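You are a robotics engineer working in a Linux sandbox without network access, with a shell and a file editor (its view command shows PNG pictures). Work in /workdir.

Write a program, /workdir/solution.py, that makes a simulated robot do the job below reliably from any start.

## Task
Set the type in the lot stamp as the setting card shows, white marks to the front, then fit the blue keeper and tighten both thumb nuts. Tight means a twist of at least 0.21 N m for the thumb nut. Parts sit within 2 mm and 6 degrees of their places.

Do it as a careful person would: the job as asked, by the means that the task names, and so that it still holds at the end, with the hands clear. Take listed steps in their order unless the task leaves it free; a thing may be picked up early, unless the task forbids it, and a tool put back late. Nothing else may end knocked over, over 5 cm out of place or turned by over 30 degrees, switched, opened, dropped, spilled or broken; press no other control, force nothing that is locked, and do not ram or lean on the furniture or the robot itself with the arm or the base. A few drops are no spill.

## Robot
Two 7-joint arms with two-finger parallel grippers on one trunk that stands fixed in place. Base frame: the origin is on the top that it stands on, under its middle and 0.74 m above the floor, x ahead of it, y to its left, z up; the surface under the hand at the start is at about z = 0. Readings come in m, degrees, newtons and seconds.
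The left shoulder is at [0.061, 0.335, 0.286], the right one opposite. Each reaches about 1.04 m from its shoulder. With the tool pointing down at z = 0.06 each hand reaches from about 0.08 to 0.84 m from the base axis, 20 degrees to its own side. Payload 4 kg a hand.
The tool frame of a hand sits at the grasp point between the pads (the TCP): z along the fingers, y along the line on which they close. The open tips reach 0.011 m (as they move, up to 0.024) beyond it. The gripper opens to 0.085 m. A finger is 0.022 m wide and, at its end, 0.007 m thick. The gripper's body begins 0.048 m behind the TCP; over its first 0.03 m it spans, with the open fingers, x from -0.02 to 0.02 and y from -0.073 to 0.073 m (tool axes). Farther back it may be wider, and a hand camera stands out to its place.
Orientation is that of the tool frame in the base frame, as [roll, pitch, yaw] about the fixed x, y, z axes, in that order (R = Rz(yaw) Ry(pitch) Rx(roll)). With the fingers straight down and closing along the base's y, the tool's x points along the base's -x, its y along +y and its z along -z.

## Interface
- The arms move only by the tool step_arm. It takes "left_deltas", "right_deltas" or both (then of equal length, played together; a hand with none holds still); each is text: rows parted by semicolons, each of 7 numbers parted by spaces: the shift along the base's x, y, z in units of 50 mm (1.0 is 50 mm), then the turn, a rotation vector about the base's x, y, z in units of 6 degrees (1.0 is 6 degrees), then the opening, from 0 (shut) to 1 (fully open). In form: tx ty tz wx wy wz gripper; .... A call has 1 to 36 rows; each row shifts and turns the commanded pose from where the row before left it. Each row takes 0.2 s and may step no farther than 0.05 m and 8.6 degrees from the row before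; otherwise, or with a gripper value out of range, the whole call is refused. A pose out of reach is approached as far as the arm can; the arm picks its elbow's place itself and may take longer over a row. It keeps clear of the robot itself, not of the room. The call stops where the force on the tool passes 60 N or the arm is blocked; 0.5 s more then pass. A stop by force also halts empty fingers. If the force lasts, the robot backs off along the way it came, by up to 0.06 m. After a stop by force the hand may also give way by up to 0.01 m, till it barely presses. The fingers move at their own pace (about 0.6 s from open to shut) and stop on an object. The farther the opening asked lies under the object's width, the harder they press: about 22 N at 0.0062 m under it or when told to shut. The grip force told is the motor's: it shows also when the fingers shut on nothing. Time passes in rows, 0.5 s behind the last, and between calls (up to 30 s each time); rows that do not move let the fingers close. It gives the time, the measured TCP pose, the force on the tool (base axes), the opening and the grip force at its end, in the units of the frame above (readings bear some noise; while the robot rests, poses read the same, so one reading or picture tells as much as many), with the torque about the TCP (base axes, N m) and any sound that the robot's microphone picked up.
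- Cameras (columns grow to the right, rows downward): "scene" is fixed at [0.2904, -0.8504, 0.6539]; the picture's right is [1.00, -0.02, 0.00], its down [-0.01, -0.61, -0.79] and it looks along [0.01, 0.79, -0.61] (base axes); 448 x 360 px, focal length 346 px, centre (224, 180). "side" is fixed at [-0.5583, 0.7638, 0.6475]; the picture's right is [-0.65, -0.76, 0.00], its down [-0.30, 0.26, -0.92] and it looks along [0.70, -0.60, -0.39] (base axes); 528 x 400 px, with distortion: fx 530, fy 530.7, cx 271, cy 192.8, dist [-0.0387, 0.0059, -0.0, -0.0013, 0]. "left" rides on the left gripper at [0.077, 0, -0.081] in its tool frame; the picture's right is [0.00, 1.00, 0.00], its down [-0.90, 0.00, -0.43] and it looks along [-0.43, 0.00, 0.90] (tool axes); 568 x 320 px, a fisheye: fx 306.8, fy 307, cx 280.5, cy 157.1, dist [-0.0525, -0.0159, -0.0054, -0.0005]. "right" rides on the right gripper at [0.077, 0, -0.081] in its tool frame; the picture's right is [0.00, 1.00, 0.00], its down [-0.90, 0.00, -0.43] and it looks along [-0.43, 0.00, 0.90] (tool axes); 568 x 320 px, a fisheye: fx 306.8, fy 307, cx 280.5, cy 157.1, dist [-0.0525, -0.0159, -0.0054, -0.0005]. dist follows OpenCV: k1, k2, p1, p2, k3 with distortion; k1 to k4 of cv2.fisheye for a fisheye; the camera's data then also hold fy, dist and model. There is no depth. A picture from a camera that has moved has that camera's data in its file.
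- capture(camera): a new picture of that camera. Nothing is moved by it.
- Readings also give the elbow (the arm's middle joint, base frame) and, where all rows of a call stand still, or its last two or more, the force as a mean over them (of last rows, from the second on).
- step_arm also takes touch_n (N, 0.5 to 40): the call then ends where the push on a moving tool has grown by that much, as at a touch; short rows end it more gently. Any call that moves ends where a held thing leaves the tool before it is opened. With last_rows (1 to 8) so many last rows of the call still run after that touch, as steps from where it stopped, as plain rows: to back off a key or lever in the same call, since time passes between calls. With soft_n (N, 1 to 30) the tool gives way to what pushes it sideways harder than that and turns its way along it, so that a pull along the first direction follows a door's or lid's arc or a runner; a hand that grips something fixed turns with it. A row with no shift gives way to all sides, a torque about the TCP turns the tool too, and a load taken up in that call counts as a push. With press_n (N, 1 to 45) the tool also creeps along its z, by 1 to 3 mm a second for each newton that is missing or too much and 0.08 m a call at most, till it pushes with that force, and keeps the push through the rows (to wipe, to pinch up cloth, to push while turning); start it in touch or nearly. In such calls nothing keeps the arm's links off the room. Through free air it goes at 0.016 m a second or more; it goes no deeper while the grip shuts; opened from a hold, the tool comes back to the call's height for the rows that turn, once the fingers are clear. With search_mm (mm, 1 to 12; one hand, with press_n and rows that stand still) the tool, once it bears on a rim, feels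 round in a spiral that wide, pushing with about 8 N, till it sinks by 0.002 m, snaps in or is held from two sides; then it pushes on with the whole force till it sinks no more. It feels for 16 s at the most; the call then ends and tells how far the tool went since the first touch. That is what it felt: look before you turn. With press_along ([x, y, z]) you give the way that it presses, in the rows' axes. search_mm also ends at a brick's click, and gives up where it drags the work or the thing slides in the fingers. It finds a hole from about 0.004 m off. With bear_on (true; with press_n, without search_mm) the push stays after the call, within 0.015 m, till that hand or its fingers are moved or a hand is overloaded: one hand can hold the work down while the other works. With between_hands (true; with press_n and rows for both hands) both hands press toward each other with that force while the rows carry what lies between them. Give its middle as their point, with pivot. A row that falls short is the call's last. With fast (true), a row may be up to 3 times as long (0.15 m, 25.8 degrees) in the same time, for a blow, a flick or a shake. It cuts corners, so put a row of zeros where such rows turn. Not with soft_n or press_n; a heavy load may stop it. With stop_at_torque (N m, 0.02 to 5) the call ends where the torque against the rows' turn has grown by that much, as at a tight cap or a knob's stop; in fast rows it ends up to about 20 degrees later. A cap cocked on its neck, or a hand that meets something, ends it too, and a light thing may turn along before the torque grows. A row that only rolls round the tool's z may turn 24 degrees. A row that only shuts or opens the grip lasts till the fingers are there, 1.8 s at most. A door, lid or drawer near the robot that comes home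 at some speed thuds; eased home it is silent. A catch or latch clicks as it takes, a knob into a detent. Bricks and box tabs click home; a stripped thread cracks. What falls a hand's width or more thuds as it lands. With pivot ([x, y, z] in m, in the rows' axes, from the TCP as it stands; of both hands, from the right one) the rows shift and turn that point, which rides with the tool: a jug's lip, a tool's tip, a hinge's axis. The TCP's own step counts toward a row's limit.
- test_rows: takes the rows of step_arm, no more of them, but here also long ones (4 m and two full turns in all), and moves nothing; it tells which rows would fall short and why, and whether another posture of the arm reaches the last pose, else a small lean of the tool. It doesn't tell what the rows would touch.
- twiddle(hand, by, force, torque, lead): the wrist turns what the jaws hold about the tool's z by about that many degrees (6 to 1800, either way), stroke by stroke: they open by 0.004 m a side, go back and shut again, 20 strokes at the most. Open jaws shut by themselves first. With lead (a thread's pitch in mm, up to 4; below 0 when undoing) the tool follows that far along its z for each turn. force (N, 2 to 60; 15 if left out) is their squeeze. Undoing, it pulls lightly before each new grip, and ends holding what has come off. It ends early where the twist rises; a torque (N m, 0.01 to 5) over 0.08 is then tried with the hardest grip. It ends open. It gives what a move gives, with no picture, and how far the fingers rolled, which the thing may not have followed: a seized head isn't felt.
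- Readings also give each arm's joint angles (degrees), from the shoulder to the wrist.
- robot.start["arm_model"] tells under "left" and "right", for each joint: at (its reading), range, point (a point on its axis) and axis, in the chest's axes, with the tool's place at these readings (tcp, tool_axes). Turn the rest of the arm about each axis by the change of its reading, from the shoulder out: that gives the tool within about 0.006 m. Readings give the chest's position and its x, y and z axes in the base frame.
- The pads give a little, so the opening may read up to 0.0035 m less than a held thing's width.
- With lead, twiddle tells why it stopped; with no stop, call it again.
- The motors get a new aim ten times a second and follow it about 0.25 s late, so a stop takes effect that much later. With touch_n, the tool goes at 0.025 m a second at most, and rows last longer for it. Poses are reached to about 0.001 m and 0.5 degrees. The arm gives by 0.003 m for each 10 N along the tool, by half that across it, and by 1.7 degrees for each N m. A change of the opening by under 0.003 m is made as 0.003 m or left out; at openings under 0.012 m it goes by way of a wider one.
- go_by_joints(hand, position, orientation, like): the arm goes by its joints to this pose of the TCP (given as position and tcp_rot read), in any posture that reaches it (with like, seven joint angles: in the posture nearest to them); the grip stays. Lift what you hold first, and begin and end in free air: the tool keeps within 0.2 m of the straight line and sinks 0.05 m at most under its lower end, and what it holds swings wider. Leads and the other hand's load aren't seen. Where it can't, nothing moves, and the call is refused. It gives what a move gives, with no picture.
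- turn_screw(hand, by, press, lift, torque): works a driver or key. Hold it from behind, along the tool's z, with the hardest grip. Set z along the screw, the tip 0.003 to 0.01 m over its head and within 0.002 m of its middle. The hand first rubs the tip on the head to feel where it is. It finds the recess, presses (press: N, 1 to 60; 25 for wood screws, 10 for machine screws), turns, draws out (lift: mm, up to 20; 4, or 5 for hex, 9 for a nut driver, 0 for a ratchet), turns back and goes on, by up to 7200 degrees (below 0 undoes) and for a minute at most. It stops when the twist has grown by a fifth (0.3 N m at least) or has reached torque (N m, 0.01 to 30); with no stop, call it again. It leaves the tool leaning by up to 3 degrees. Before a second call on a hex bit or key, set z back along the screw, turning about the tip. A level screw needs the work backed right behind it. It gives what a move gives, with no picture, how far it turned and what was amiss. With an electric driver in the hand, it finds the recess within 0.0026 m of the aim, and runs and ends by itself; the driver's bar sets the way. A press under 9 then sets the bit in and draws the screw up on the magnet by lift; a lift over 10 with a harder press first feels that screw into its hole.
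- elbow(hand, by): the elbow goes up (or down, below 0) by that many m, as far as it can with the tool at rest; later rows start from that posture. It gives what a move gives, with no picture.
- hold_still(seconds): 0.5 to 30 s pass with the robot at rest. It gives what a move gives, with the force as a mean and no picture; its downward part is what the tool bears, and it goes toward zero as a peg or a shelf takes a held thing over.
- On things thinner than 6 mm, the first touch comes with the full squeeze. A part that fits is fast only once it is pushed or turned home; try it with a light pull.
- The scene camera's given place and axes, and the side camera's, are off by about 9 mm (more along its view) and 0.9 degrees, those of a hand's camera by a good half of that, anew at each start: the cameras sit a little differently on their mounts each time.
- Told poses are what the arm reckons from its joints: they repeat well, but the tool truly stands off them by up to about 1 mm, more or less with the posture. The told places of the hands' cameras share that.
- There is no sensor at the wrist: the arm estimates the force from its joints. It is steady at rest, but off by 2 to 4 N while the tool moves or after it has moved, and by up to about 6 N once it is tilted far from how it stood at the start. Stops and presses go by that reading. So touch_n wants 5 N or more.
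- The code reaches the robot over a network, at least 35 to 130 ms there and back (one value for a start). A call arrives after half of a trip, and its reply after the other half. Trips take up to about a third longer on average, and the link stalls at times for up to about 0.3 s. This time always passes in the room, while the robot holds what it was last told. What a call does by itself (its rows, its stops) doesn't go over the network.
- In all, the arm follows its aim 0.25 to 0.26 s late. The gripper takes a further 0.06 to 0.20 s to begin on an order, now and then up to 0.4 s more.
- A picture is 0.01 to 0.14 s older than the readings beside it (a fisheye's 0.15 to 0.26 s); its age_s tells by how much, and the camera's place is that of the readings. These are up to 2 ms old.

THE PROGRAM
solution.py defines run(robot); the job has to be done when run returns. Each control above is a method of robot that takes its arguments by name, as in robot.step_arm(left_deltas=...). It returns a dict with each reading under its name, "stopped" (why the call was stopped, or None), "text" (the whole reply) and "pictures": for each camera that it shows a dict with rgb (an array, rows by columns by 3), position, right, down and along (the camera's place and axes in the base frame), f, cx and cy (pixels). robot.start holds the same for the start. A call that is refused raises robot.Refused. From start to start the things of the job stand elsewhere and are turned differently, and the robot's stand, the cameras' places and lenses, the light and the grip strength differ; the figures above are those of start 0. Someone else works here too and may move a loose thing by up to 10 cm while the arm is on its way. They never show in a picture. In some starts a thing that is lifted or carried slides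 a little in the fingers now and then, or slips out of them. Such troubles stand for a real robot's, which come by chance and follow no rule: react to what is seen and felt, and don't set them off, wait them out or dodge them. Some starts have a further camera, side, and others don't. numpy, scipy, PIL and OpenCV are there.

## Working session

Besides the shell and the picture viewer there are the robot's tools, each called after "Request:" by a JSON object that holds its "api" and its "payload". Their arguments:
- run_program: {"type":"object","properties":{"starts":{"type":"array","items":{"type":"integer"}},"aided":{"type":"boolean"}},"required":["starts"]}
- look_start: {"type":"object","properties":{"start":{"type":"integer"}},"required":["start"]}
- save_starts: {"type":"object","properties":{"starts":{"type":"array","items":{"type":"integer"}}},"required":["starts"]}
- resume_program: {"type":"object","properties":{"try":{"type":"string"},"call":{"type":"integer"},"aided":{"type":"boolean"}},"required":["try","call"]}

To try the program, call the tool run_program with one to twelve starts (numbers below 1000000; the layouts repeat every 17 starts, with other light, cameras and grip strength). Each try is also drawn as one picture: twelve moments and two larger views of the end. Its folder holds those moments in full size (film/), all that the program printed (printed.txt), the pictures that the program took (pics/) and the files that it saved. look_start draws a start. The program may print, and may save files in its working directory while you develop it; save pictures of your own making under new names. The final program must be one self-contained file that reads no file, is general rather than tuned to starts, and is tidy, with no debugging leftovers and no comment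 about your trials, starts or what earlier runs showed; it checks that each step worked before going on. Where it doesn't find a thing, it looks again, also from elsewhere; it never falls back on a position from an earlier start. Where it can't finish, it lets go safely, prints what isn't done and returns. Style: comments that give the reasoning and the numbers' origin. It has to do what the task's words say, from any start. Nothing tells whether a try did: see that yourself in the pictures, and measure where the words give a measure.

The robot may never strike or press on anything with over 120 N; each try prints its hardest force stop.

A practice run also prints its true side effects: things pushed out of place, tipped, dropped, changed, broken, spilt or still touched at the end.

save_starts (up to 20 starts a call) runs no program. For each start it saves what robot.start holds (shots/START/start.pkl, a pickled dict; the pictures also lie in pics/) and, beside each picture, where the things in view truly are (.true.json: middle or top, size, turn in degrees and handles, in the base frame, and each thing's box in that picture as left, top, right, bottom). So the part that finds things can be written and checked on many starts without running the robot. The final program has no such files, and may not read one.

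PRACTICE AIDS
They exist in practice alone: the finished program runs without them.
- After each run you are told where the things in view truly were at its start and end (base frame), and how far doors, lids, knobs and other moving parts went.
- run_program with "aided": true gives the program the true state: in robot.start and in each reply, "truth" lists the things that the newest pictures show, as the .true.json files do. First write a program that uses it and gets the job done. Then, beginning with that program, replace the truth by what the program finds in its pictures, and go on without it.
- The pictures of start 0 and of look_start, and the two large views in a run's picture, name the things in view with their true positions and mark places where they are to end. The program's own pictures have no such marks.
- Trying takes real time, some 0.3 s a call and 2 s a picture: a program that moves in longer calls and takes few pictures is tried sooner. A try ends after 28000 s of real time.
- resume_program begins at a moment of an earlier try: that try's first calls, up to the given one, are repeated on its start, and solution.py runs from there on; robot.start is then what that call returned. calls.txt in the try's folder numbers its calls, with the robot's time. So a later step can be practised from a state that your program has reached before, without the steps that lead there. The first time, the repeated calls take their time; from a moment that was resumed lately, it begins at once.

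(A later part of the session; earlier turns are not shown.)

```bash
cd /workdir; ls; wc -l src/*.py; cat src/70_job.py
```

```text
build.sh
cases.py
d1.txt
d2.txt
data.py
dev
drops.py
dry.py
dry2.py
dry3.py
dry4.py
dump.py
dump2.py
e.py
ed.py
faces.pkl
fc.py
final_062.py
final_067.py
fitchase.py
geo.py
gl
glyphs.pkl
he_left0.npy
k1.pkl
k1.py
k2.py
k3.pkl
k3.py
k4.py
k5.py
kin.py
lay.py
lg.py
lg2.py
lg3.py
lib0.py
lint.py
m.png
m1.py
m2.png
m2.py
mkgl.py
mkset.py
mkset2.py
mock.py
pics
replay.py
runs
sets
sets2
shots
show.py
sm.sh
sol.py
sol96.py
sol_keep.py
solution.py
src
src_bak1
src_bak10
src_bak11
src_bak12
src_bak2
src_bak3
src_bak4
src_bak5
src_bak6
src_bak7
src_bak8
src_bak9
start0
t1.py
t10.py
t11.py
t12.py
t13.py
t14.py
t15.py
t16.py
t17.py
t18.py
t19.py
t2.py
t20.py
t21.py
t22.py
t23.py
t24.py
t25.py
t26.py
t27.py
t28.py
t29.py
t3.py
t30.py
t31.py
t32.py
t33.py
t34.py
t35.py
t36.py
t37.py
t38.py
t39.py
t4.py
t40.py
t41.py
t42.py
t43.py
t44.py
t45.py
t46.py
t47.py
t48.py
t49.py
t5.py
t50.py
t51.py
t52.py
t53.py
t54.py
t55.py
t56.py
t57.py
t58.py
t59.py
t6.py
t60.py
t61.py
t62.py
t63.py
t64.py
t65.py
t66.py
t67.py
t68.py
t69.py
t7.py
t70.py
t71.py
t72.py
t73.py
t74.py
t75.py
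t76.py
t77.py
t78.py
t8.py
t9.py
tr.py
    16 src/00_head.py
   345 src/10_geometry.py
   600 src/20_vision.py
   387 src/30_arm.py
    94 src/40_room.py
   363 src/50_survey.py
   278 src/60_grasp.py
   564 src/70_job.py
  2647 total


# --------------------------------------------------------------------------
# Keeping track of the parts
# --------------------------------------------------------------------------

def close_look(room, part, frame):
    """A picture of the place where a part would be at frame; None if there is no taking one."""
    sides = (FRONT, BACK) if part.shape is KEEPER else (RIGHT, FRONT, LEFT, BACK)
    return observe(room, carry(frame, part.shape.middle), 0.2, sides, (0, 15, -15))


def is_at(room, part, frame, view, within, **limits):
    """Whether a view shows the part within so much of a frame; if so, that is noted."""
    last, part.frame = part.frame, frame
    if view and confirm(room, part, view, **limits) and apart(part.frame, frame) < within:
        room.note(part, part.frame)
        return True
    part.frame = last
    return False


def fit_chase(room, frame, view, others=()):
    """The chase's frame by a view, and its support."""
    _, shape, inside = room.chase_looks(frame)
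    # Its edges lie close together, so several short searches are safer than a long one.
    fits = [fit(shape, levelled(frame) @ shift(x, y), [view], loose(0.003, 0.003, yaw=1.5),
                (3, 2, 1.5), [*others, *inside])
            for x, y in itertools.product((0, -0.002, 0.002), repeat=2)]
    return max(fits, key=lambda result: result[1])


def locate_chase(room):
    """From a close picture that has both its ends, which is given back; None if it does not
    show. A look from higher up comes in between if the chase has gone far."""
    strays = [thing for thing in room.things if thing.shape in COLOURS and thing not in room.fitted]
    for distance in (0.24, 0.44, 0.27):
        point = carry(room.chase.frame, (0, 0, CHASE_TOP))
        view = observe(room, point, distance, (FRONT, BACK), (-15, 0, 15))
        if view is None:
            continue
        outline, guesses = room.chase_looks(room.chase.frame)[0], chase_guesses(room, [view])
        guesses += [fit(outline, frame, [view], loose(0.01, 0.01, yaw=3), (10, 6))[0]
                    for frame in guesses]
        frame, support = max((fit_chase(room, guess, view, strays) for guess in guesses),
                             key=lambda result: result[1])
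        if support > 0.5:
            room.move_chase(frame)
            if distance < 0.3:
                return view
    return None


def seek(room, part):
    """Find a part that has left its place, searching outward from where it last was."""
    room.forget(part)
    room.overview, last, tried = [], pose(part.middle), []
    shapes = (SPACER, NUT) if part.shape in (SPACER, NUT) else (part.shape,)

    def finder(views):
        # Two pictures are needed to tell how high a thing lies. On top of its like, a part does
        # not show from above, so the last place is a lead in any case.
        leads = [*sightings(room, views, part.shape), (0.15, last)] if len(views) > 1 else []
        leads = [(strength - 0.25 * apart(place, last), place) for strength, place in leads
                 if all(apart(place, other) > 0.012 for other in tried)]
        # A new picture costs less than a close look at a faint lead.
        for _, place in sorted(leads, key=lambda lead: -lead[0])[:2]:
            tried.append(place)
            found = study(room, shapes, place)
            if found and found.shape is part.shape:
                return found
        return None

    x, y, _ = carry(inverse(room.chase.frame), part.middle)
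    stations = [(x - 0.05, y - 0.03), (x + 0.05, y + 0.03)]
    stations += sorted(STATIONS, key=lambda station: np.hypot(station[0] - x, station[1] - y))
    room.note(part, search(room, f"the {part.name} again", finder, stations).frame)
    part.tumbled, part.set_aside = part.shape is TYPE, False


def roll_call(room):
    """Look at the type that is not yet set; gives the pieces that have left their places."""
    views, missing = [], []
    for piece in [piece for piece in room.loose_type if piece in room.things]:
        frame = piece.frame
        if not any(is_at(room, piece, frame, view, 0.006) for view in views):
            view = close_look(room, piece, frame)
            views.insert(0, view)
            if view and not is_at(room, piece, frame, view, 0.006):
                room.forget(piece)
                piece.tumbled = True
                missing.append(piece)
        # A glance from afar is less exact than what was known.
        piece.frame = frame
    return missing


def relocate(room, part):
    """Find a part again and, if it fell from the hand, any type that it has knocked over."""
    missing = [] if part in room.things else roll_call(room)
    seek(room, part)
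    for piece in missing:
        try:
            seek(room, piece)
        except Trouble as trouble:
            # The job can go on till that piece's turn comes, and it is sought anew then.
            print(f"Some type has been knocked over, and I {trouble}.")


def identify(room, piece):
    """Find the front of a piece of type that stands again. Lying, all pieces look alike, so it
    may turn out to be another one that fell; the right one is then sought in that one's place."""
    views, rivals = [], [other for other in room.loose_type if other.tumbled]
    find_front(room, piece, views)
    if views:
        score, other = max(((resemblance(other.glyph, piece.frame, views), other)
                            for other in rivals), key=lambda result: result[0])
        if score >= 0.5:
            piece.frame, other.frame, other.tumbled = other.frame, piece.frame, piece.tumbled
            room.note(other, other.frame)
        if score < 0.5 or other is not piece:
            seek(room, piece)


def is_home(room, piece):
    """Whether a piece of type stands in its pocket of the holder, which is 8 mm deep."""
    return (piece in room.things and lean(piece.frame) < 10
            and apart(piece.frame, piece.home) < 0.007 and piece.frame[2, 3] < HOLDER_TOP - 0.004)


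# --------------------------------------------------------------------------
# Taking and setting parts
# --------------------------------------------------------------------------

TOUCH = 6.0     # N; the force reading drifts by up to 4 N on the move
HOME = 10.0     # N with which a part is pushed to the end of its way
STUCK = 15.0    # N: a pull that no loose part needs
LEAD = 0.00125  # of the studs' M8 thread
# N m: a nut that has come down; the 0.21 asked for and a margin; what a strong grip can give.
SNUG, PROOF, FIRM = 0.15, 0.24, 0.35

# A part's final frame in the chase's, and the heights at which its underside meets the rim
# of its seat and at which it comes to rest there; a nut has its thread still to go from that.
# A fixed seat is one in a holder, which is screwed down; its frame is in the base frame.
Seat = collections.namedtuple("Seat", "name frame rim rest fixed", defaults=[False])
SEATS = ([Seat(f"pocket {number}", shift(x, 0, POCKET_FLOOR), CHASE_TOP, POCKET_FLOOR)
          for number, x in enumerate(POCKETS, 1)]
         + [Seat("the keeper", shift(z=BOSS_TOP), STUD_TOP, BOSS_TOP)]
         + [Seat(f"the {side} thumb nut", shift(x, 0, KEEPER_TOP), STUD_TOP, 0.062)
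            for side, x in zip(("left", "right"), STUDS)])


def base_of(room, seat):
    return np.eye(4) if seat.fixed else room.chase.frame


def reach_round(move):
    """Bring the open jaws down round the part."""
    arm, part, (grasp, width) = move.arm, move.part, move.grasp
    arm.grip = width + SLACK
    # A change of posture takes the hand high up, which is no place to risk a slip.
    crossings = arm.crossings(overhead(move.pick), overhead(move.place))
    arm.travel(overhead(move.pick), [move.pick], [[*way, move.place] for way in crossings])
    if not confirm(arm.room, part, arm.look()):
        arm.dead_ends.append(move.pick)
        raise Trouble(f"the {part.name} is not in its place")
    pick = part.frame @ grasp
    tips = carry(pick, [(x, 0, tip_reach(width)) for x in (-PAD_HALF, PAD_HALF)])
    arm.go([drawn_back(pick, part.shape.span(part.frame)[1] - tips[:, 2].min() + 0.006)])
    if arm.feel([pick], TOUCH, 0.003):
        arm.dead_ends.append(pick)
        raise Trouble(f"the fingers met something at the {part.name}")
    # Seen between the fingers, the part's place is free of the arm's own error.
    view = arm.look()
    confirm(arm.room, part, view, (3, 2, 1.5))
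    part.face = face_of(view, part.frame)


def grip(move, askew):
    """Close the jaws on the part that is between them. Askew, it may turn as they close."""
    arm, part, (grasp, width) = move.arm, move.part, move.grasp
    offset, spin = difference(inverse(grasp), inverse(arm.tool) @ part.frame)
    arm.set_grip(0.0)
    # The pads' give makes the opening read up to 3.5 mm short.
    if not (SHANK[0] if askew else width) - 0.0035 < arm.opening < width + 0.0018:
        arm.dead_ends.append(move.pick)
        raise Trouble(f"the fingers did not close on the {part.name}")
    # The jaws centre the part and square it to themselves; the rest stays as it was.
    arm.load, arm.hold = part, advance(inverse(grasp), offset * (1, 0, 1), spin * (0, 1, 0))
    arm.load_width = arm.opening
    arm.room.forget(part)


def lift(arm):
    """Lift the gripped part clear."""
    if arm.feel([drawn_back(arm.aim, 0.015)], STUCK, 0.004):
        raise Trouble(f"the {arm.load.name} does not come free")
    check_grip(arm)
    arm.go([overhead(arm.aim)], stride=0.015)
    check_grip(arm)


def check_grip(arm):
    # The nut's knurl alone makes a difference of 1.2 mm.
    if abs(arm.opening - arm.load_width) > 0.0015:
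        raise Trouble(f"the {arm.load.name} has slipped")


def sight_load(arm, view):
    """Measure where the held part sits in the fingers."""
    room, part = arm.room, arm.load
    check_grip(arm)
    expected, others = view.tool @ arm.hold, [room.chase, *room.fitted]
    if part.shape is TYPE:
        # Between dark pads and over its own shadow, its edges are too faint to go by.
        frame, score = follow_face(part.face, expected, view)
    else:
        pads = view.tool @ shift(z=tip_reach(arm.opening) - 0.005)
        frame, support = fit(part.shape, expected, [view], loose(0.001, 0.0005, 0, 0, 0.5, 0.5),
                             (3, 2, 1.5), others, pads)
        # As with type, what looks like a marked shift along the pads may be a slide downward.
        if apart(frame, expected) > 0.001 or support < 0.6:
            slid, merit = max((fit(part.shape, shift(z=-slide) @ expected, [view],
                                   loose(0.0001, 0.0005, 0.002, 0, 1, 0.5), (3, 2, 1.5), others,
                                   pads) for slide in np.arange(0, 0.011, 0.002)),
                              key=lambda result: result[1])
            if merit > support - 0.05 and slid[2, 3] < expected[2, 3] - 0.001:
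                frame = slid
        score = likeness(part, frame, [view], others)
    if score < 0.5 or lean(frame) > 6:
        raise Trouble(f"the {part.name} has shifted in the fingers")
    arm.hold = inverse(view.tool) @ frame


def sight_seat(arm, view, seat):
    """Measure the chase in the picture that shows the held part too: that takes out the arm's
    own error. Under the keeper too little of it shows, and a nut has only its stud to go by.
    A holder's pocket has 1.2 mm of play all round, and is found by feel."""
    room, part = arm.room, arm.load
    if part.shape is NUT:
        offset = find_stud(view, room.chase.frame @ levelled(seat.frame))
        frame = None if offset is None else pose(offset) @ room.chase.frame
    elif part.shape is KEEPER or seat.fixed:
        frame = room.chase.frame
    else:
        held = Thing(part.shape, view.tool @ arm.hold)
        frame, support = fit_chase(room, room.chase.frame, view, [held])
        frame = frame if support > 0.4 else None
    if frame is None:
        raise Trouble("the chase is not in its place")
    room.move_chase(frame)


def wiggle(arm, radius):
    """Press lightly while going out to a small circle, twice round it and back in."""
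    count = np.arange(25)
    size = np.minimum(1, np.minimum(count / 8, (24 - count) / 3))
    angle = count * np.pi / 4
    # The hand also turns to and fro, by what moves the keeper's holes half that far.
    path = np.column_stack([np.cos(angle), np.sin(angle), np.zeros((25, 3)),
                            np.sin(0.6 * angle) / (2 * STUDS[1])]) * radius * size[:, None]
    arm.play([*np.diff(path, axis=0), *np.zeros((4, 6))], press_n=8, press_along=[0, 0, -1])


def insert(move, seat):
    """Bring the held part down into its seat."""
    arm, part, room = move.arm, move.part, move.arm.room
    final = inverse(base_of(room, seat)) @ move.goal

    def target(level):
        return base_of(room, seat) @ at_height(final, level) @ inverse(arm.hold)

    def is_in():
        check_grip(arm)
        return (arm.tool @ arm.hold)[2, 3] - room.chase.frame[2, 3] < (seat.rim + seat.rest) / 2

    arm.travel(overhead(move.place), [move.place])
    view = arm.look()
    sight_load(arm, view)
    sight_seat(arm, view, seat)
    for radius in (0.0014, 0.0028):
        arm.go([target(seat.rim + 0.004)], stride=0.01)
        view = arm.look()
        sight_load(arm, view)
        if part.shape is not NUT:    # which now hides its stud
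            sight_seat(arm, view, seat)
        arm.feel([target(seat.rim + 0.002), target(seat.rest - 0.005)], HOME)
        if is_in():
            return
        wiggle(arm, radius)
        if is_in():
            arm.feel([shift(z=-0.012) @ arm.tool], HOME)
            return
    raise Trouble(f"the {part.name} does not go into its place")


def let_go(arm, frame):
    arm.room.note(arm.load, frame)
    arm.load = None


def release(arm, frame):
    """Open the jaws and draw them up off the part, which should then rest at frame."""
    let_go(arm, frame)
    arm.set_grip(min(arm.load_width + SLACK + 0.002, FULL_OPENING))
    arm.go([drawn_back(arm.aim, 0.03)], stride=0.008)


def put_down(arm, goal):
    """Put the held part on the bench. It may hang lower in the fingers than is known, by up
    to the 25 mm that the pads cover, so it is carried that much higher, as far as the other arm
    leaves room for that, and lowered by feel."""
    place = goal @ inverse(arm.hold)
    arm.go([drawn_back(arm.aim, max(LOW + 0.025 - arm.aim[2, 3], 0))], stride=0.015, strict=False)
    arm.travel(drawn_back(overhead(place), np.clip(arm.aim[2, 3] - LOW, 0, 0.025)), [place])
    arm.go([drawn_back(place, 0.025)], stride=0.015)
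    arm.feel([drawn_back(place, -0.004)], TOUCH)
    release(arm, goal)


def sight_nut(room, nut, view):
    """Find how far down its stud a nut is; tells whether it is on the stud at all. One view
    cannot tell height from a shift, but turning the nut has centred the jaws on it."""
    others = room.around(nut)
    frame, support = max((fit(NUT, levelled(view.tool, z), [view], loose(0.0005, 0.0005, 0.003),
                              (3, 2, 1.5), others) for z in KEEPER_TOP + np.arange(-2, 6) * 0.002),
                         key=lambda result: result[1])
    if support < 0.5 or likeness(nut, frame, [view], others) < 0.5:
        return False
    nut.frame = at_height(nut.frame, max(frame[2, 3], room.chase.frame[2, 3] + KEEPER_TOP))
    return True


def twist(arm, nut, degrees, torque):
    """Turn the nut that is between the jaws; tells whether it resisted with that torque."""
    stopped = arm.call("twiddle", by=degrees, lead=1000 * LEAD, torque=torque)["stopped"]
    arm.grip = arm.opening
    if stopped and "torque" not in stopped:
        raise Trouble(f"the nut could not be turned: {stopped}")
    if not sight_nut(arm.room, nut, arm.look()):
        raise Trouble("the nut is not on its stud")
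    # The hand follows the lead even if the pads slip, so it is brought back to the nut's height.
    grip_level = (nut.frame @ setting_grasps(NUT)[0].tool)[2, 3]
    arm.go([pointing_down(at_height(arm.aim, grip_level)[:3, 3], arm.aim)], stride=0.003)
    return bool(stopped)


def tighten(arm, nut):
    """Run the nut that is between the jaws down its stud, and make it tight."""
    def to_go():
        return nut.frame[2, 3] - arm.room.chase.frame[2, 3] - KEEPER_TOP

    # A call has time for about 900 degrees.
    if not any(twist(arm, nut, np.clip(360 * to_go() / LEAD, 0, 660) + 240, SNUG)
               for _ in range(8)):
        raise Trouble("the nut does not come down")
    if to_go() > 0.0025:
        raise Trouble("the nut binds before it is down")
    # The torque's reading chatters, so it must stop the turn twice. A weak grip slips on the
    # knurl before that, yet each stroke adds a little; then a lesser torque is the proof.
    firm = 0
    for _ in range(6):
        firm += twist(arm, nut, 60, FIRM)
        if firm == 2:
            break
    if firm < 2 and not any(twist(arm, nut, 60, PROOF) for _ in range(3)):
        raise Trouble("the nut does not get tight")
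    arm.go([drawn_back(arm.aim, 0.03)], stride=0.008)


def unload(arm, last_resort):
    """Put down whatever the hand still holds; as a last resort, where it came from."""
    room, part = arm.room, arm.load
    if part is not None:
        part.frame = arm.tool @ arm.hold
        # Jaws that have lost their hold take a moment to shut.
        arm.load = None
        arm.set_grip(0.0)
        arm.load = part if arm.opening > 0.006 else None
    if arm.load is None:
        if arm.grip == 0:
            arm.set_grip(min(arm.opening + SLACK, FULL_OPENING))
    elif norm((part.frame - part.origin)[:3, 3]) < 0.02:
        # It has barely left its place, and goes back there.
        arm.feel([drawn_back(arm.aim, -0.02)], TOUCH)
        release(arm, part.origin)
    elif last_resort:
        put_down(arm, part.origin)
    else:
        arm.go([overhead(arm.aim, 0)], stride=0.01, strict=False)
        part.frame = arm.tool @ arm.hold
        grasp = Grasp(inverse(arm.hold), arm.opening)
        # An upright part is stood on the bench; any other gets back the attitude that it had.
        stance = on_bench(part.shape, np.eye(4) if lean(part.frame) < 10 else part.origin)
        move = cheapest([Move(arm, part, grasp, spot @ stance, rank / 20)
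                         for rank, spot in enumerate(free_spots(room, part))])
        if move is None:
            raise Trouble(f"there is no place to put the {part.name} down")
        put_down(arm, move.goal)


def free_hand(arm):
    """Get the hand empty and clear of the bench."""
    # A part that has slipped once may well fall while it is being put down.
    for last_resort in (False, False, False, True):
        try:
            unload(arm, last_resort)
            arm.go([overhead(arm.aim, 0)], stride=0.01, strict=False)
            return
        except Trouble as trouble:
            print(f"While freeing the hand: {trouble}.")
    raise Trouble("the hand cannot be freed")


# --------------------------------------------------------------------------
# The job
# --------------------------------------------------------------------------

def next_move(room, part, seat):
    """The best move towards its seat for a part, and the planner that found it."""
    rises, ready = can_rise(room, part), lean(part.frame) < 10 and not part.tumbled
    for planner, applies in (direct_move, rises and ready), (detour, rises), (drag, True):
        move = applies and planner(room, part, base_of(room, seat) @ seat.frame)
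        if move:
            return move, planner
    # Ways that have failed get another chance.
    for arm in room.arms:
        arm.dead_ends = []
    raise Trouble(f"there is no way to take the {part.name}")


def advance_part(room, part, seat):
    """Make one move with a part; tells whether it is then fitted."""
    if part.shape is KEEPER:
        locate_chase(room)
    if part not in room.things:
        seek(room, part)
    if part.tumbled and lean(part.frame) < 10:
        identify(room, part)
    move, planner = next_move(room, part, seat)
    arm = move.arm
    on_stud = planner is direct_move and part.shape is NUT and apart(part.frame, move.goal) < 0.006
    reach_round(move)
    if on_stud:
        tighten(arm, part)
        return True
    grip(move, planner is drag)
    if planner is drag:
        start = arm.tool
        arm.feel([move.place @ inverse(move.pick) @ arm.aim], HOME, 0.004)
        check_grip(arm)
        release(arm, pose((arm.tool - start)[:3, 3] * (1, 1, 0)) @ part.frame)
        return False
    lift(arm)
    if planner is detour:
        put_down(arm, move.goal)
        part.set_aside = True
        return False
    insert(move, seat)
    if part.shape is NUT:
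        let_go(arm, room.chase.frame @ at_height(seat.frame, seat.rest))
        tighten(arm, part)
        return True
    felt = levelled(arm.tool @ arm.hold, seat.rest)
    release(arm, felt if seat.fixed else room.chase.frame @ seat.frame)
    # Under the keeper the chase could not be measured anew, so that gets the wider search.
    limits = {} if part.shape is KEEPER else {"reaches": (3, 2, 1.5),
                                              "spread": loose(0.0005, 0.0005, yaw=0.5)}
    if not is_at(room, part, part.frame, arm.look(), 0.005, **limits):
        raise Trouble(f"the {part.name} is not in its seat")
    return True


def is_seated(room, part, seat):
    """Whether a new picture shows the part in its seat, or a nut anywhere on its thread."""
    view = close_look(room, part, room.chase.frame @ seat.frame)
    if view is None:
        return False
    # From one posture of the arm to another, things seem to shift by up to 3 mm. So the chase
    # is measured in the same picture, unless the keeper may be hiding it.
    if part.shape is KEEPER:
        return is_at(room, part, room.chase.frame @ seat.frame, view, 0.005)
    frame, support = fit_chase(room, room.chase.frame, view,
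                               [Thing(part.shape, room.chase.frame @ seat.frame)])
    room.move_chase(frame if support > 0.4 else room.chase.frame)
    heights, rise = ((0.002, 0.006), 0.004) if part.shape is NUT else ((0,), 0)
    return any(is_at(room, part, shift(z=z) @ room.chase.frame @ seat.frame, view, 0.002,
                     spread=loose(0.0007, 0.0007, rise, yaw=1)) for z in heights)


def recover(room, part, seat):
    """After a failure: free the hand and find the part; tells whether it is then fitted."""
    free_hand(room.worker)
    if part.shape is not KEEPER:    # which may be covering the chase
        locate_chase(room)
    near = apart(part.frame, room.chase.frame @ seat.frame) < 0.03
    if near and not (seat.fixed or part.tumbled) and is_seated(room, part, seat):
        return part.shape is not NUT    # which has still to be tightened
    # A part that stood upright may still do so; any other pose is better found afresh.
    fell = part not in room.things
    last = part.origin if fell else part.frame
    if (apart(part.frame, last) > 0.03 or lean(last) > 10
            or not is_at(room, part, last, close_look(room, part, last), 0.01, least=0.65)):
        relocate(room, part)
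    # Type that has landed on its foot may yet have spun round.
    part.tumbled |= fell and part.shape is TYPE
    return seat.fixed and is_home(room, part)


def install(room, part, seat):
    """Get a part into its seat, by way of the bench if it needs a new grasp."""
    for arm in room.arms:
        arm.dead_ends = []
    # A part that falls over takes three moves to set, and may fall again in any of them.
    for _ in range(30):
        try:
            fitted = advance_part(room, part, seat)
        except Trouble as trouble:
            print(f"Trying again for {seat.name}: {trouble}.")
            fitted = recover(room, part, seat)
        if fitted:
            return
    raise Trouble(f"the {part.name} could not be fitted")


def check_row(room):
    """Every piece must show its sign, and its white mark must be to the front."""
    def is_right(part):
        return likeness(part, part.frame, views, [room.chase]) > 0.4 and (
            part.shape is SPACER or marking(part.frame, views, [room.chase]) > 0)

    views = [locate_chase(room)]
    if views[0] is None:
        raise Trouble("cannot find the chase again")
    for part, seat in zip(room.fitted, SEATS):
        if not is_right(part):
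            views += filter(None, [look_at_front(room, part.frame)])
            if not is_right(part):
                raise Trouble(f"{seat.name} does not show what the card asks for")


def run(robot):
    room = Room(robot)
    try:
        for part, seat in zip(survey(room), SEATS):
            if part.shape is KEEPER:
                check_row(room)
            install(room, part, seat)
            room.fitted[part] = seat.frame
            room.move_chase(room.chase.frame)
        print("The stamp is set, the keeper is on and both nuts are tight.")
        # The card wants spare type to stay in its holder. Putting one back may upset another.
        for piece in 2 * room.loose_type:
            if not is_home(room, piece):
                install(room, piece, Seat("spare type", piece.home, HOLDER_TOP, HOLDER_FLOOR, True))
    except Trouble as trouble:
        left = ", ".join(seat.name for seat in SEATS[len(room.fitted):]) or "putting spares back"
        print(f"Stopped, because {trouble}. Not done: {left}.")
    for arm in room.arms:
        try:
            free_hand(arm)
            arm.go([at_height(arm.aim, max(arm.aim[2, 3], 0.18))], strict=False)
        except Trouble as trouble:
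            print(f"The {arm.name} hand is not clear: {trouble}.")
```

```bash
cd /workdir; cat src/50_survey.py; cat ed.py
```

```text
# --------------------------------------------------------------------------
# Looking round
# --------------------------------------------------------------------------

FRONT, LEFT, RIGHT, BACK = -90, 180, 0, 90      # sides of the chase, as yaws in its frame
# From 0.44 m a picture takes in about 1 m along the bench and 0.4 m across it. The first
# four of these points (chase's frame) cover the bench; the rest see behind things.
STATIONS = [(0, 0.12), (-0.25, -0.08), (0, -0.2), (0.3, -0.08),
            (0.35, 0.12), (-0.35, 0.12), (0.4, -0.25), (-0.4, -0.25)]
WALL = 0.33     # the bench's back wall is 0.36 m behind the chase's middle


def observe(room, point, distance, sides=(FRONT, RIGHT, LEFT, BACK), tilts=(20, 5), arms=None):
    """A picture of a point from that far off, with the camera on the first of these sides
    of the hand that an arm can manage; None if none can."""
    for arm in arms or room.hands:
        for side, tilt in itertools.product(sides, tilts):
            attitude = turn(Z, heading(room.chase.frame) + side) @ DOWN @ turn(Y, tilt)
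            # Aim 6 degrees off the picture's middle, away from the fingers.
            camera = attitude @ arm.mount @ turn(X, 6)
            tool = shift(*(point - camera[:3, 3] - distance * camera[:3, 2])) @ attitude
            if (tool[2, 3] < LOW - 0.02 or arm.clearance([tool], FULL_OPENING) < CROSSING_GAP
                    or arm.posture([tool]) is None):
                continue
            try:
                arm.grip = arm.grip if arm.load else FULL_OPENING
                arm.travel(tool)
            except Trouble:
                continue
            return arm.look()
    return None


def look_down(room, point, sides=(FRONT, RIGHT, LEFT, BACK)):
    view = observe(room, point * (1, 1, 0), 0.44, sides)
    room.overview += [view] if view else []


def search(room, what, finder, stations=STATIONS[4:] + STATIONS):
    """What finder makes of the overview; while that is nothing, add to the overview."""
    for index, station in enumerate([*stations, None]):
        found = finder(room.overview) if room.overview else None
        if found:
            return found
        if station is not None:
            sides = (FRONT, RIGHT, LEFT, BACK) if index < 4 else (RIGHT, LEFT, BACK, FRONT)
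            look_down(room, carry(room.chase.frame, (*station, 0)), sides)
    raise Trouble(f"cannot find {what}")


def find_chase(room):
    """Till the chase is found nothing is known of the room, so the hands look from over
    their own places: raised, then tilted and turned about the wrist."""
    for arm in room.arms:
        arm.go([at_height(arm.tool, max(HIGH, arm.tool[2, 3]))], stride=0.04, strict=False)
    views = {arm: [] for arm in room.arms}
    for step in (np.eye(4), turn(Y, 25), turn(Y, -25) @ turn(Z, 60), turn(Z, -120)):
        for arm in room.arms:
            arm.go([arm.tool @ shift(z=-0.31) @ step @ shift(z=0.31)], stride=0.04, strict=False)
            views[arm].append(arm.look())
            # The whole chase gives a contrast over 0.8, parts of the card up to 0.6.
            for contrast, frame in find_bars(views[arm], GREY, (0.280, 0.056), CHASE_TOP)[:1]:
                if contrast > 0.75:
                    # Its front is the side that faces the robot.
                    frame = frame @ turn(Z, 180 * (frame[:3, 1] @ frame[:3, 3] < 0))
                    room.chase = Thing(CHASE, frame, "chase")
                    room.things.append(room.chase)
                    return
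    raise Trouble("cannot find the chase")


def card_guesses(room, views):
    """Where the views show the strip of paper along the card's lower edge, mat in front of it."""
    yaws = [heading(room.chase.frame) + change for change in range(-30, 31, 2)]
    bars = find_bars(views, GREY, (0.420, 0.024), 0.006, yaws, open_back=True)
    return [fit(CARD, frame @ shift(y=-0.012) @ CARD_STANCE, views,
                loose(0.01, 0.01, 0.01, 1, 1, 1), (6, 4, 2))[0]
            for contrast, frame in bars[:1] if contrast > 0.78]


def chase_guesses(room, views):
    """Where the chase was thought to be and, if the views show its top, where that is."""
    if len(room.fitted) > len(POCKETS):
        bars = find_bars(views, BLUE, (0.276, KEEPER_WIDTH), KEEPER_TOP)
    else:
        bars = find_bars(views, GREY, (0.280, 0.056), CHASE_TOP)
    # It is moved by 0.1 m at most. The card is grey too, and its print would fit any outline.
    frames = [frame for contrast, frame in bars
              if contrast > 0.6 - 0.3 * bool(room.fitted) and apart(frame, room.chase.frame) < 0.15
              and all(wall.distance(carry(frame, CHASE.points)).min() > 0.01
                      for wall in room.walls)]
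    return [room.chase.frame] + [aligned(frame, room.chase.frame) for frame in frames[:1]]


def aligned(frame, other):
    """The frame of a thing that looks the same from both ends, turned the way of another."""
    return frame @ turn(Z, 180 * (frame[:3, 0] @ other[:3, 0] < 0))


def calibrate_camera(room, arm):
    """From views of the empty chase. An arm whose camera cannot be made to fit is not used."""
    views = [view for view in room.overview if view.arm is arm]
    for near in (0.22, 0.25):
        # Only views from far apart tell a turn of the camera from a turn of the chase.
        for side, x, distance in ((LEFT, 0, near + 0.04), (FRONT, -0.1, near), (FRONT, 0.1, near),
                                  (RIGHT, 0, near)):
            point = carry(room.chase.frame, (x, 0, CHASE_TOP))
            looks = (observe(room, point, distance + more, (side,), (0, 15), [arm])
                     for more in (0, 0.08))
            views += itertools.islice(filter(None, looks), 1)
        if len(views) < 3:
            continue
        frame, support = calibrate(arm, chase_guesses(room, views)[-1], views)
        if support > 0.75:
            room.move_chase(frame)
            arm.calibrated, arm.mount_doubt = True, 0.0012
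            return
        arm.mount_error = np.eye(4)


def read_card(room, card):
    """The sign for each pocket, from the card's row "from the front"; None for a spacer."""
    for distance, tilts in ((0.30, (-15, 0)), (0.36, (0, 15)), (0.42, (-10, 15)), (0.33, (0, 15))):
        middle = carry(card.frame, (0, FRONT_ROW + 0.04, 0))
        view = observe(room, middle, distance, (FRONT,), tilts)
        if view is None:
            continue
        # The signs' strokes can pass for the cells' edges, so the fit starts all along a cell.
        fits = [fit(CARD, guess @ shift(x), [view], loose(0.01, 0.01, 0.01, 2, 2, 2),
                    (8, 5, 3, 1.5)) for guess in [card.frame, *card_guesses(room, [view])]
                for x in (0, -0.007, 0.007, -0.014, 0.014)]
        frame, support = max(fits, key=lambda result: result[1])
        if support > 0.8:
            card.frame = frame
            ends = [(x, FRONT_ROW + y, 0) for x in CELLS for y in (-0.018, 0.018)]
            if view.sees(carry(frame, ends)).all():
                return [card_glyph(view, frame @ shift(x, FRONT_ROW)) for x in CELLS]
    raise Trouble("cannot read the setting card")


def find_holders(room):
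    """Add the wooden holders that the overview shows and that are not yet known."""
    holders = []
    for contrast, frame in find_bars(room.overview, WOOD, (0.206, 0.040), HOLDER_TOP):
        known = any(thing.shape is HOLDER and apart(thing.frame, frame) < 0.05
                    for thing in room.things)
        # A holder with its type gives over 0.65, a wooden bench's edge about 0.4.
        if contrast > 0.55 and not known:
            frame, _ = fit(HOLDER, aligned(frame, room.chase.frame), room.overview,
                           loose(0.005, 0.005, yaw=2), (4, 2, 1.5))
            holders.append(Thing(HOLDER, frame, "holder"))
    room.things += holders
    return holders


def confirm(room, part, view, reaches=(6, 4, 2.5, 1.5), spread=loose(0.003, 0.003, yaw=4),
            least=0.4):
    """Fit a resting part anew, in a view from close by; tells whether it is still there.
    Half the edges of type are black on black, so little support will do for it."""
    def fitted(start):
        return fit(part.shape, start, [view], spread, reaches, others, pose(part.middle))

    others = room.around(part)
    frame, support = fitted(part.frame)
    # Seen aslant, standing type also fits 4 mm along its row, with about 0.3 less support.
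    if part.shape is TYPE and lean(frame) < 10 and support < 0.6:
        rival, merit = max((fitted(part.frame @ shift(x)) for x in (-0.004, 0.004)),
                           key=lambda result: result[1])
        if merit > support + 0.2:
            frame, support = rival, merit
    if support < max(least, 0.65 * (part.shape is KEEPER)):
        return False
    if likeness(part, frame, [view], others) < 0.5:
        return False
    # The upright outline fits a nut either way up, but only an upturned one shows its collar:
    # that outline then has a support of over 0.8, and otherwise of 0.55 at most.
    if part.shape is NUT and lean(frame) < 10:
        if fitted(frame @ UPTURNED)[1] > 0.7:
            return False
    part.frame = frame
    return True


def look_at_front(room, frame):
    """A picture of the mark of a piece of type at frame, as square on as an arm can manage;
    None if none can. Close to the trunk there is room only for a look from aside."""
    side = heading(inverse(room.chase.frame) @ frame) + FRONT
    looks = (observe(room, carry(frame, TYPE.middle), distance, side + swing * np.r_[0, 1, -1],
                     (tilt,)) for distance, swing, tilt in
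             ((0.19, 40, -25), (0.25, 40, -35), (0.25, 55, -35), (0.2, 40, -10), (0.2, 20, 0)))
    return next(filter(None, looks), None)


def find_front(room, piece, views):
    """Turn the frame of a standing piece of type the way that its white mark shows. While the
    views show neither its front nor its back, more are added."""
    for way in (0, 180, None):
        evidence = marking(piece.frame, views, room.around(piece))
        piece.tumbled = abs(evidence) < 0.05
        if not piece.tumbled:
            piece.frame = piece.frame @ turn(Z, 180 * (evidence < 0))
            return
        if way is not None:
            view = look_at_front(room, piece.frame @ turn(Z, way))
            views += [view] if view and confirm(room, piece, view) else []


def type_in(room, holder):
    """The pieces that stand in a holder, each with the pictures that show it."""
    point = carry(holder.frame, (0, 0, 0.035))
    # A slanting view from the front shows the marks, a steep one the faces.
    looks = [observe(room, point, 0.19, (FRONT,), (-25, -12)),
             observe(room, point, 0.21, (FRONT, RIGHT, LEFT), (12, 0))]
    views = list(filter(None, looks)) or list(room.overview)
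    holder.frame, _ = fit(HOLDER, holder.frame, views, loose(0.003, 0.003, yaw=1), (6, 4, 2, 1.5))
    images, pieces = [appearance(view, TYPE, ()) for view in views], []
    for x in HOLDER_SEATS:
        frame = holder.frame @ shift(x, 0, HOLDER_FLOOR)
        # A full seat gives over 0.4, an empty one under -0.9.
        if np.mean([view.paint(carry(frame, TYPE.core), image)
                    for view, image in zip(views, images)]) > -0.25:
            frame, _ = fit(TYPE, frame, views, loose(0.0007, 0.0007, yaw=1), (2.5, 1.5, 1.5),
                           [holder])
            pieces.append(Thing(TYPE, frame, "piece of type"))
    room.things += pieces
    room.type += pieces
    for piece in pieces:
        find_front(room, piece, views)
        piece.home, piece.glyph = piece.frame, own_glyph(piece.frame, views)
        # 1 and J differ by a single stroke of their marks, so those must be seen well.
        if max(resolution(view, piece.frame @ MARK) for view in views) < LEGIBLE + 1:
            views += filter(None, [look_at_front(room, piece.frame)])
    return [(piece, views) for piece in pieces]


def find_type(room, glyphs):
    """The piece of type for each of the signs: the best pairing over all the pieces."""
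    pieces = []

    def finder(_):
        for holder in find_holders(room):
            pieces.extend(type_in(room, holder))
        if len(pieces) < len(glyphs):
            return None
        # The right mark scores about 0.95, a similar one 0.8: an unseen one may be the right one.
        scores = np.array([[max(resemblance(glyph, piece.frame @ turn(Z, way), views, 0.95)
                                for way in (0, 180)[:1 + piece.tumbled])
                            for piece, views in pieces] for glyph in glyphs])
        signs, chosen = linear_sum_assignment(scores, maximize=True)
        # The right piece scores over 0.8; a low score means that a holder is yet to be found.
        if scores[signs, chosen].min() < 0.7:
            return None
        for sign, index in zip(signs, chosen):
            pieces[index][0].glyph = glyphs[sign]
        return [pieces[index][0] for index in chosen]

    return search(room, "all the type that the card asks for", finder)


def find_keeper(room):
    def finder(views):
        # Its slot shows the mat, so the whole keeper gives a contrast of only 0.67.
        for contrast, frame in find_bars(views, BLUE, (0.276, KEEPER_WIDTH), KEEPER_THICK)[:1]:
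            frame, support = fit(KEEPER, frame, views, loose(0.005, 0.005, yaw=3), (4, 2, 1.5))
            if contrast > 0.5 and support > 0.5:
                return [frame]
        return None

    return search(room, "the keeper", finder)[0]


def sightings(room, views, shape):
    """Places where the views show what may be a part of this shape that is not yet known,
    as (how clearly, pose), the clearest first."""
    if shape is KEEPER:
        return [(contrast, shift(z=0.03) @ frame)
                for contrast, frame in find_bars(views, BLUE, (0.276, KEEPER_WIDTH), 0.02)]
    points = lattice((0, 0), 0.7, 0.005, (0.012, 0.035, 0.06))
    points = carry(room.chase.frame, points[(points[:, 1] < WALL) & (points[:, 1] > -0.45)])
    images = [short_things(view, np.maximum(appearance(view, shape, room.things), 0))
              for view in views]
    strength, found = blobs(views, images, points, [room.trunk, *room.walls]), []
    # A part gives 0.2 to 0.5; shadows, pockets and wood give up to 0.2.
    while strength.max() > 0.1:
        peak = points[strength.argmax()]
        found.append((strength.max(), pose(peak)))
        strength[norm(points[:, :2] - peak[:2], axis=1) < 0.03] = 0
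    return found


def study(room, shapes, place):
    """The part at a place, from close pictures of two or more sides; None if there is none."""
    point, size = place[:3, 3], shapes[0].radius
    known = [thing for thing in room.obstacles if thing.distance(point) < 0.13 + size]
    views, part, cover, support = [], None, 0, 0
    for arm, distance, side in itertools.product(room.hands, (0.2, 0.3),
                                                 (RIGHT, FRONT, LEFT, BACK)):
        view = observe(room, point, distance + size, (side,), (0, 15, -15, 35), [arm])
        if view is None or not view.sees(point[None], [room.trunk, *room.walls]).all():
            continue
        views.append(view)
        if len(views) > 1:
            part, cover, support = recognise(shapes, place, views, known)
            if cover < 0.15 or len(views) == 4:
                break
            # Two views do for a part that is plainly flat on the bench.
            plain = abs(part.shape.span(part.frame)[0]) < 0.0005 and lean(part.frame) % 90 < 0.5
            if support > 0.72 and (plain or len(views) == 3):
                break
    # The product is over 0.3 for a real part; pockets and shadows make it 0.2 at most.
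    return part if support > 0.55 and cover * support > 0.25 else None


def find_brass(room, spacers, nuts):
    """Add the brass parts that lie about, till there are so many spacers and nuts."""
    tried = []

    def finder(views):
        while True:
            brass = [thing for thing in room.things if thing.shape in (SPACER, NUT)]
            kinds = [thing.shape for thing in brass]
            if kinds.count(SPACER) >= spacers and kinds.count(NUT) >= nuts:
                return brass
            places = [place for strength, place in sightings(room, views, NUT) if strength > 0.15
                      and all(apart(place, other) > 0.01 for other in tried)]
            if not places:
                return None
            tried.append(places[0])
            part = study(room, (SPACER, NUT), places[0])
            if part:
                part.name = "thumb nut" if part.shape is NUT else "spacer"
                room.things.append(part)

    return search(room, "the spacers and the thumb nuts", finder)


def survey(room):
    """Find everything. Gives the parts in the order of their fitting: the row, keeper, nuts."""
    find_chase(room)
    chase = room.chase.frame
    wall = Thing(Shape([((-2, WALL, 0), (2, 1, 2))]), chase, "wall")
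    # Till the card is found, keep above its 0.27 m wherever it may stand.
    room.walls = [wall, Thing(Shape([((-0.45, 0.08, 0), (0.45, WALL, 0.28))]), chase)]
    main = room.worker = min(room.arms, key=lambda arm: norm(arm.foot - carry(chase, 0.05 * X)))
    for station in STATIONS[:4]:
        look_down(room, carry(chase, (*station, 0)))
    card = Thing(CARD, search(room, "the setting card", functools.partial(card_guesses, room))[0])
    room.walls = [wall, card]

    for arm in sorted(room.arms, key=lambda arm: arm is main):
        calibrate_camera(room, arm)
    if not any(arm.calibrated for arm in room.arms):
        raise Trouble("the cameras' pictures do not fit the chase")
    glyphs = read_card(room, card)
    keeper = Thing(KEEPER, find_keeper(room), "keeper")
    room.things.append(keeper)
    pieces = find_type(room, [glyph for glyph in glyphs if glyph is not None])
    brass = find_brass(room, len(glyphs) - len(pieces), len(STUDS))
    spacers, nuts = ([part for part in brass if part.shape is shape] for shape in (SPACER, NUT))
    row = [(spacers if glyph is None else pieces).pop(0) for glyph in glyphs]
    return [*row, keeper, *nuts[:len(STUDS)]]
def sub(path,a,b,n=1):
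    s=open(path).read(); assert s.count(a)>=1,(path,a); open(path,'w').write(s.replace(a,b) if n==0 else s.replace(a,b,n))
def cut(path,a,b,new):
    s=open(path).read(); i=s.index(a); j=len(s) if b is None else s.index(b,i+1); open(path,'w').write(s[:i]+new+s[j:])
G,V,A,R,S,P,J=['src/'+x+'.py' for x in('10_geometry','20_vision','30_arm','40_room','50_survey','60_grasp','70_job')]
```

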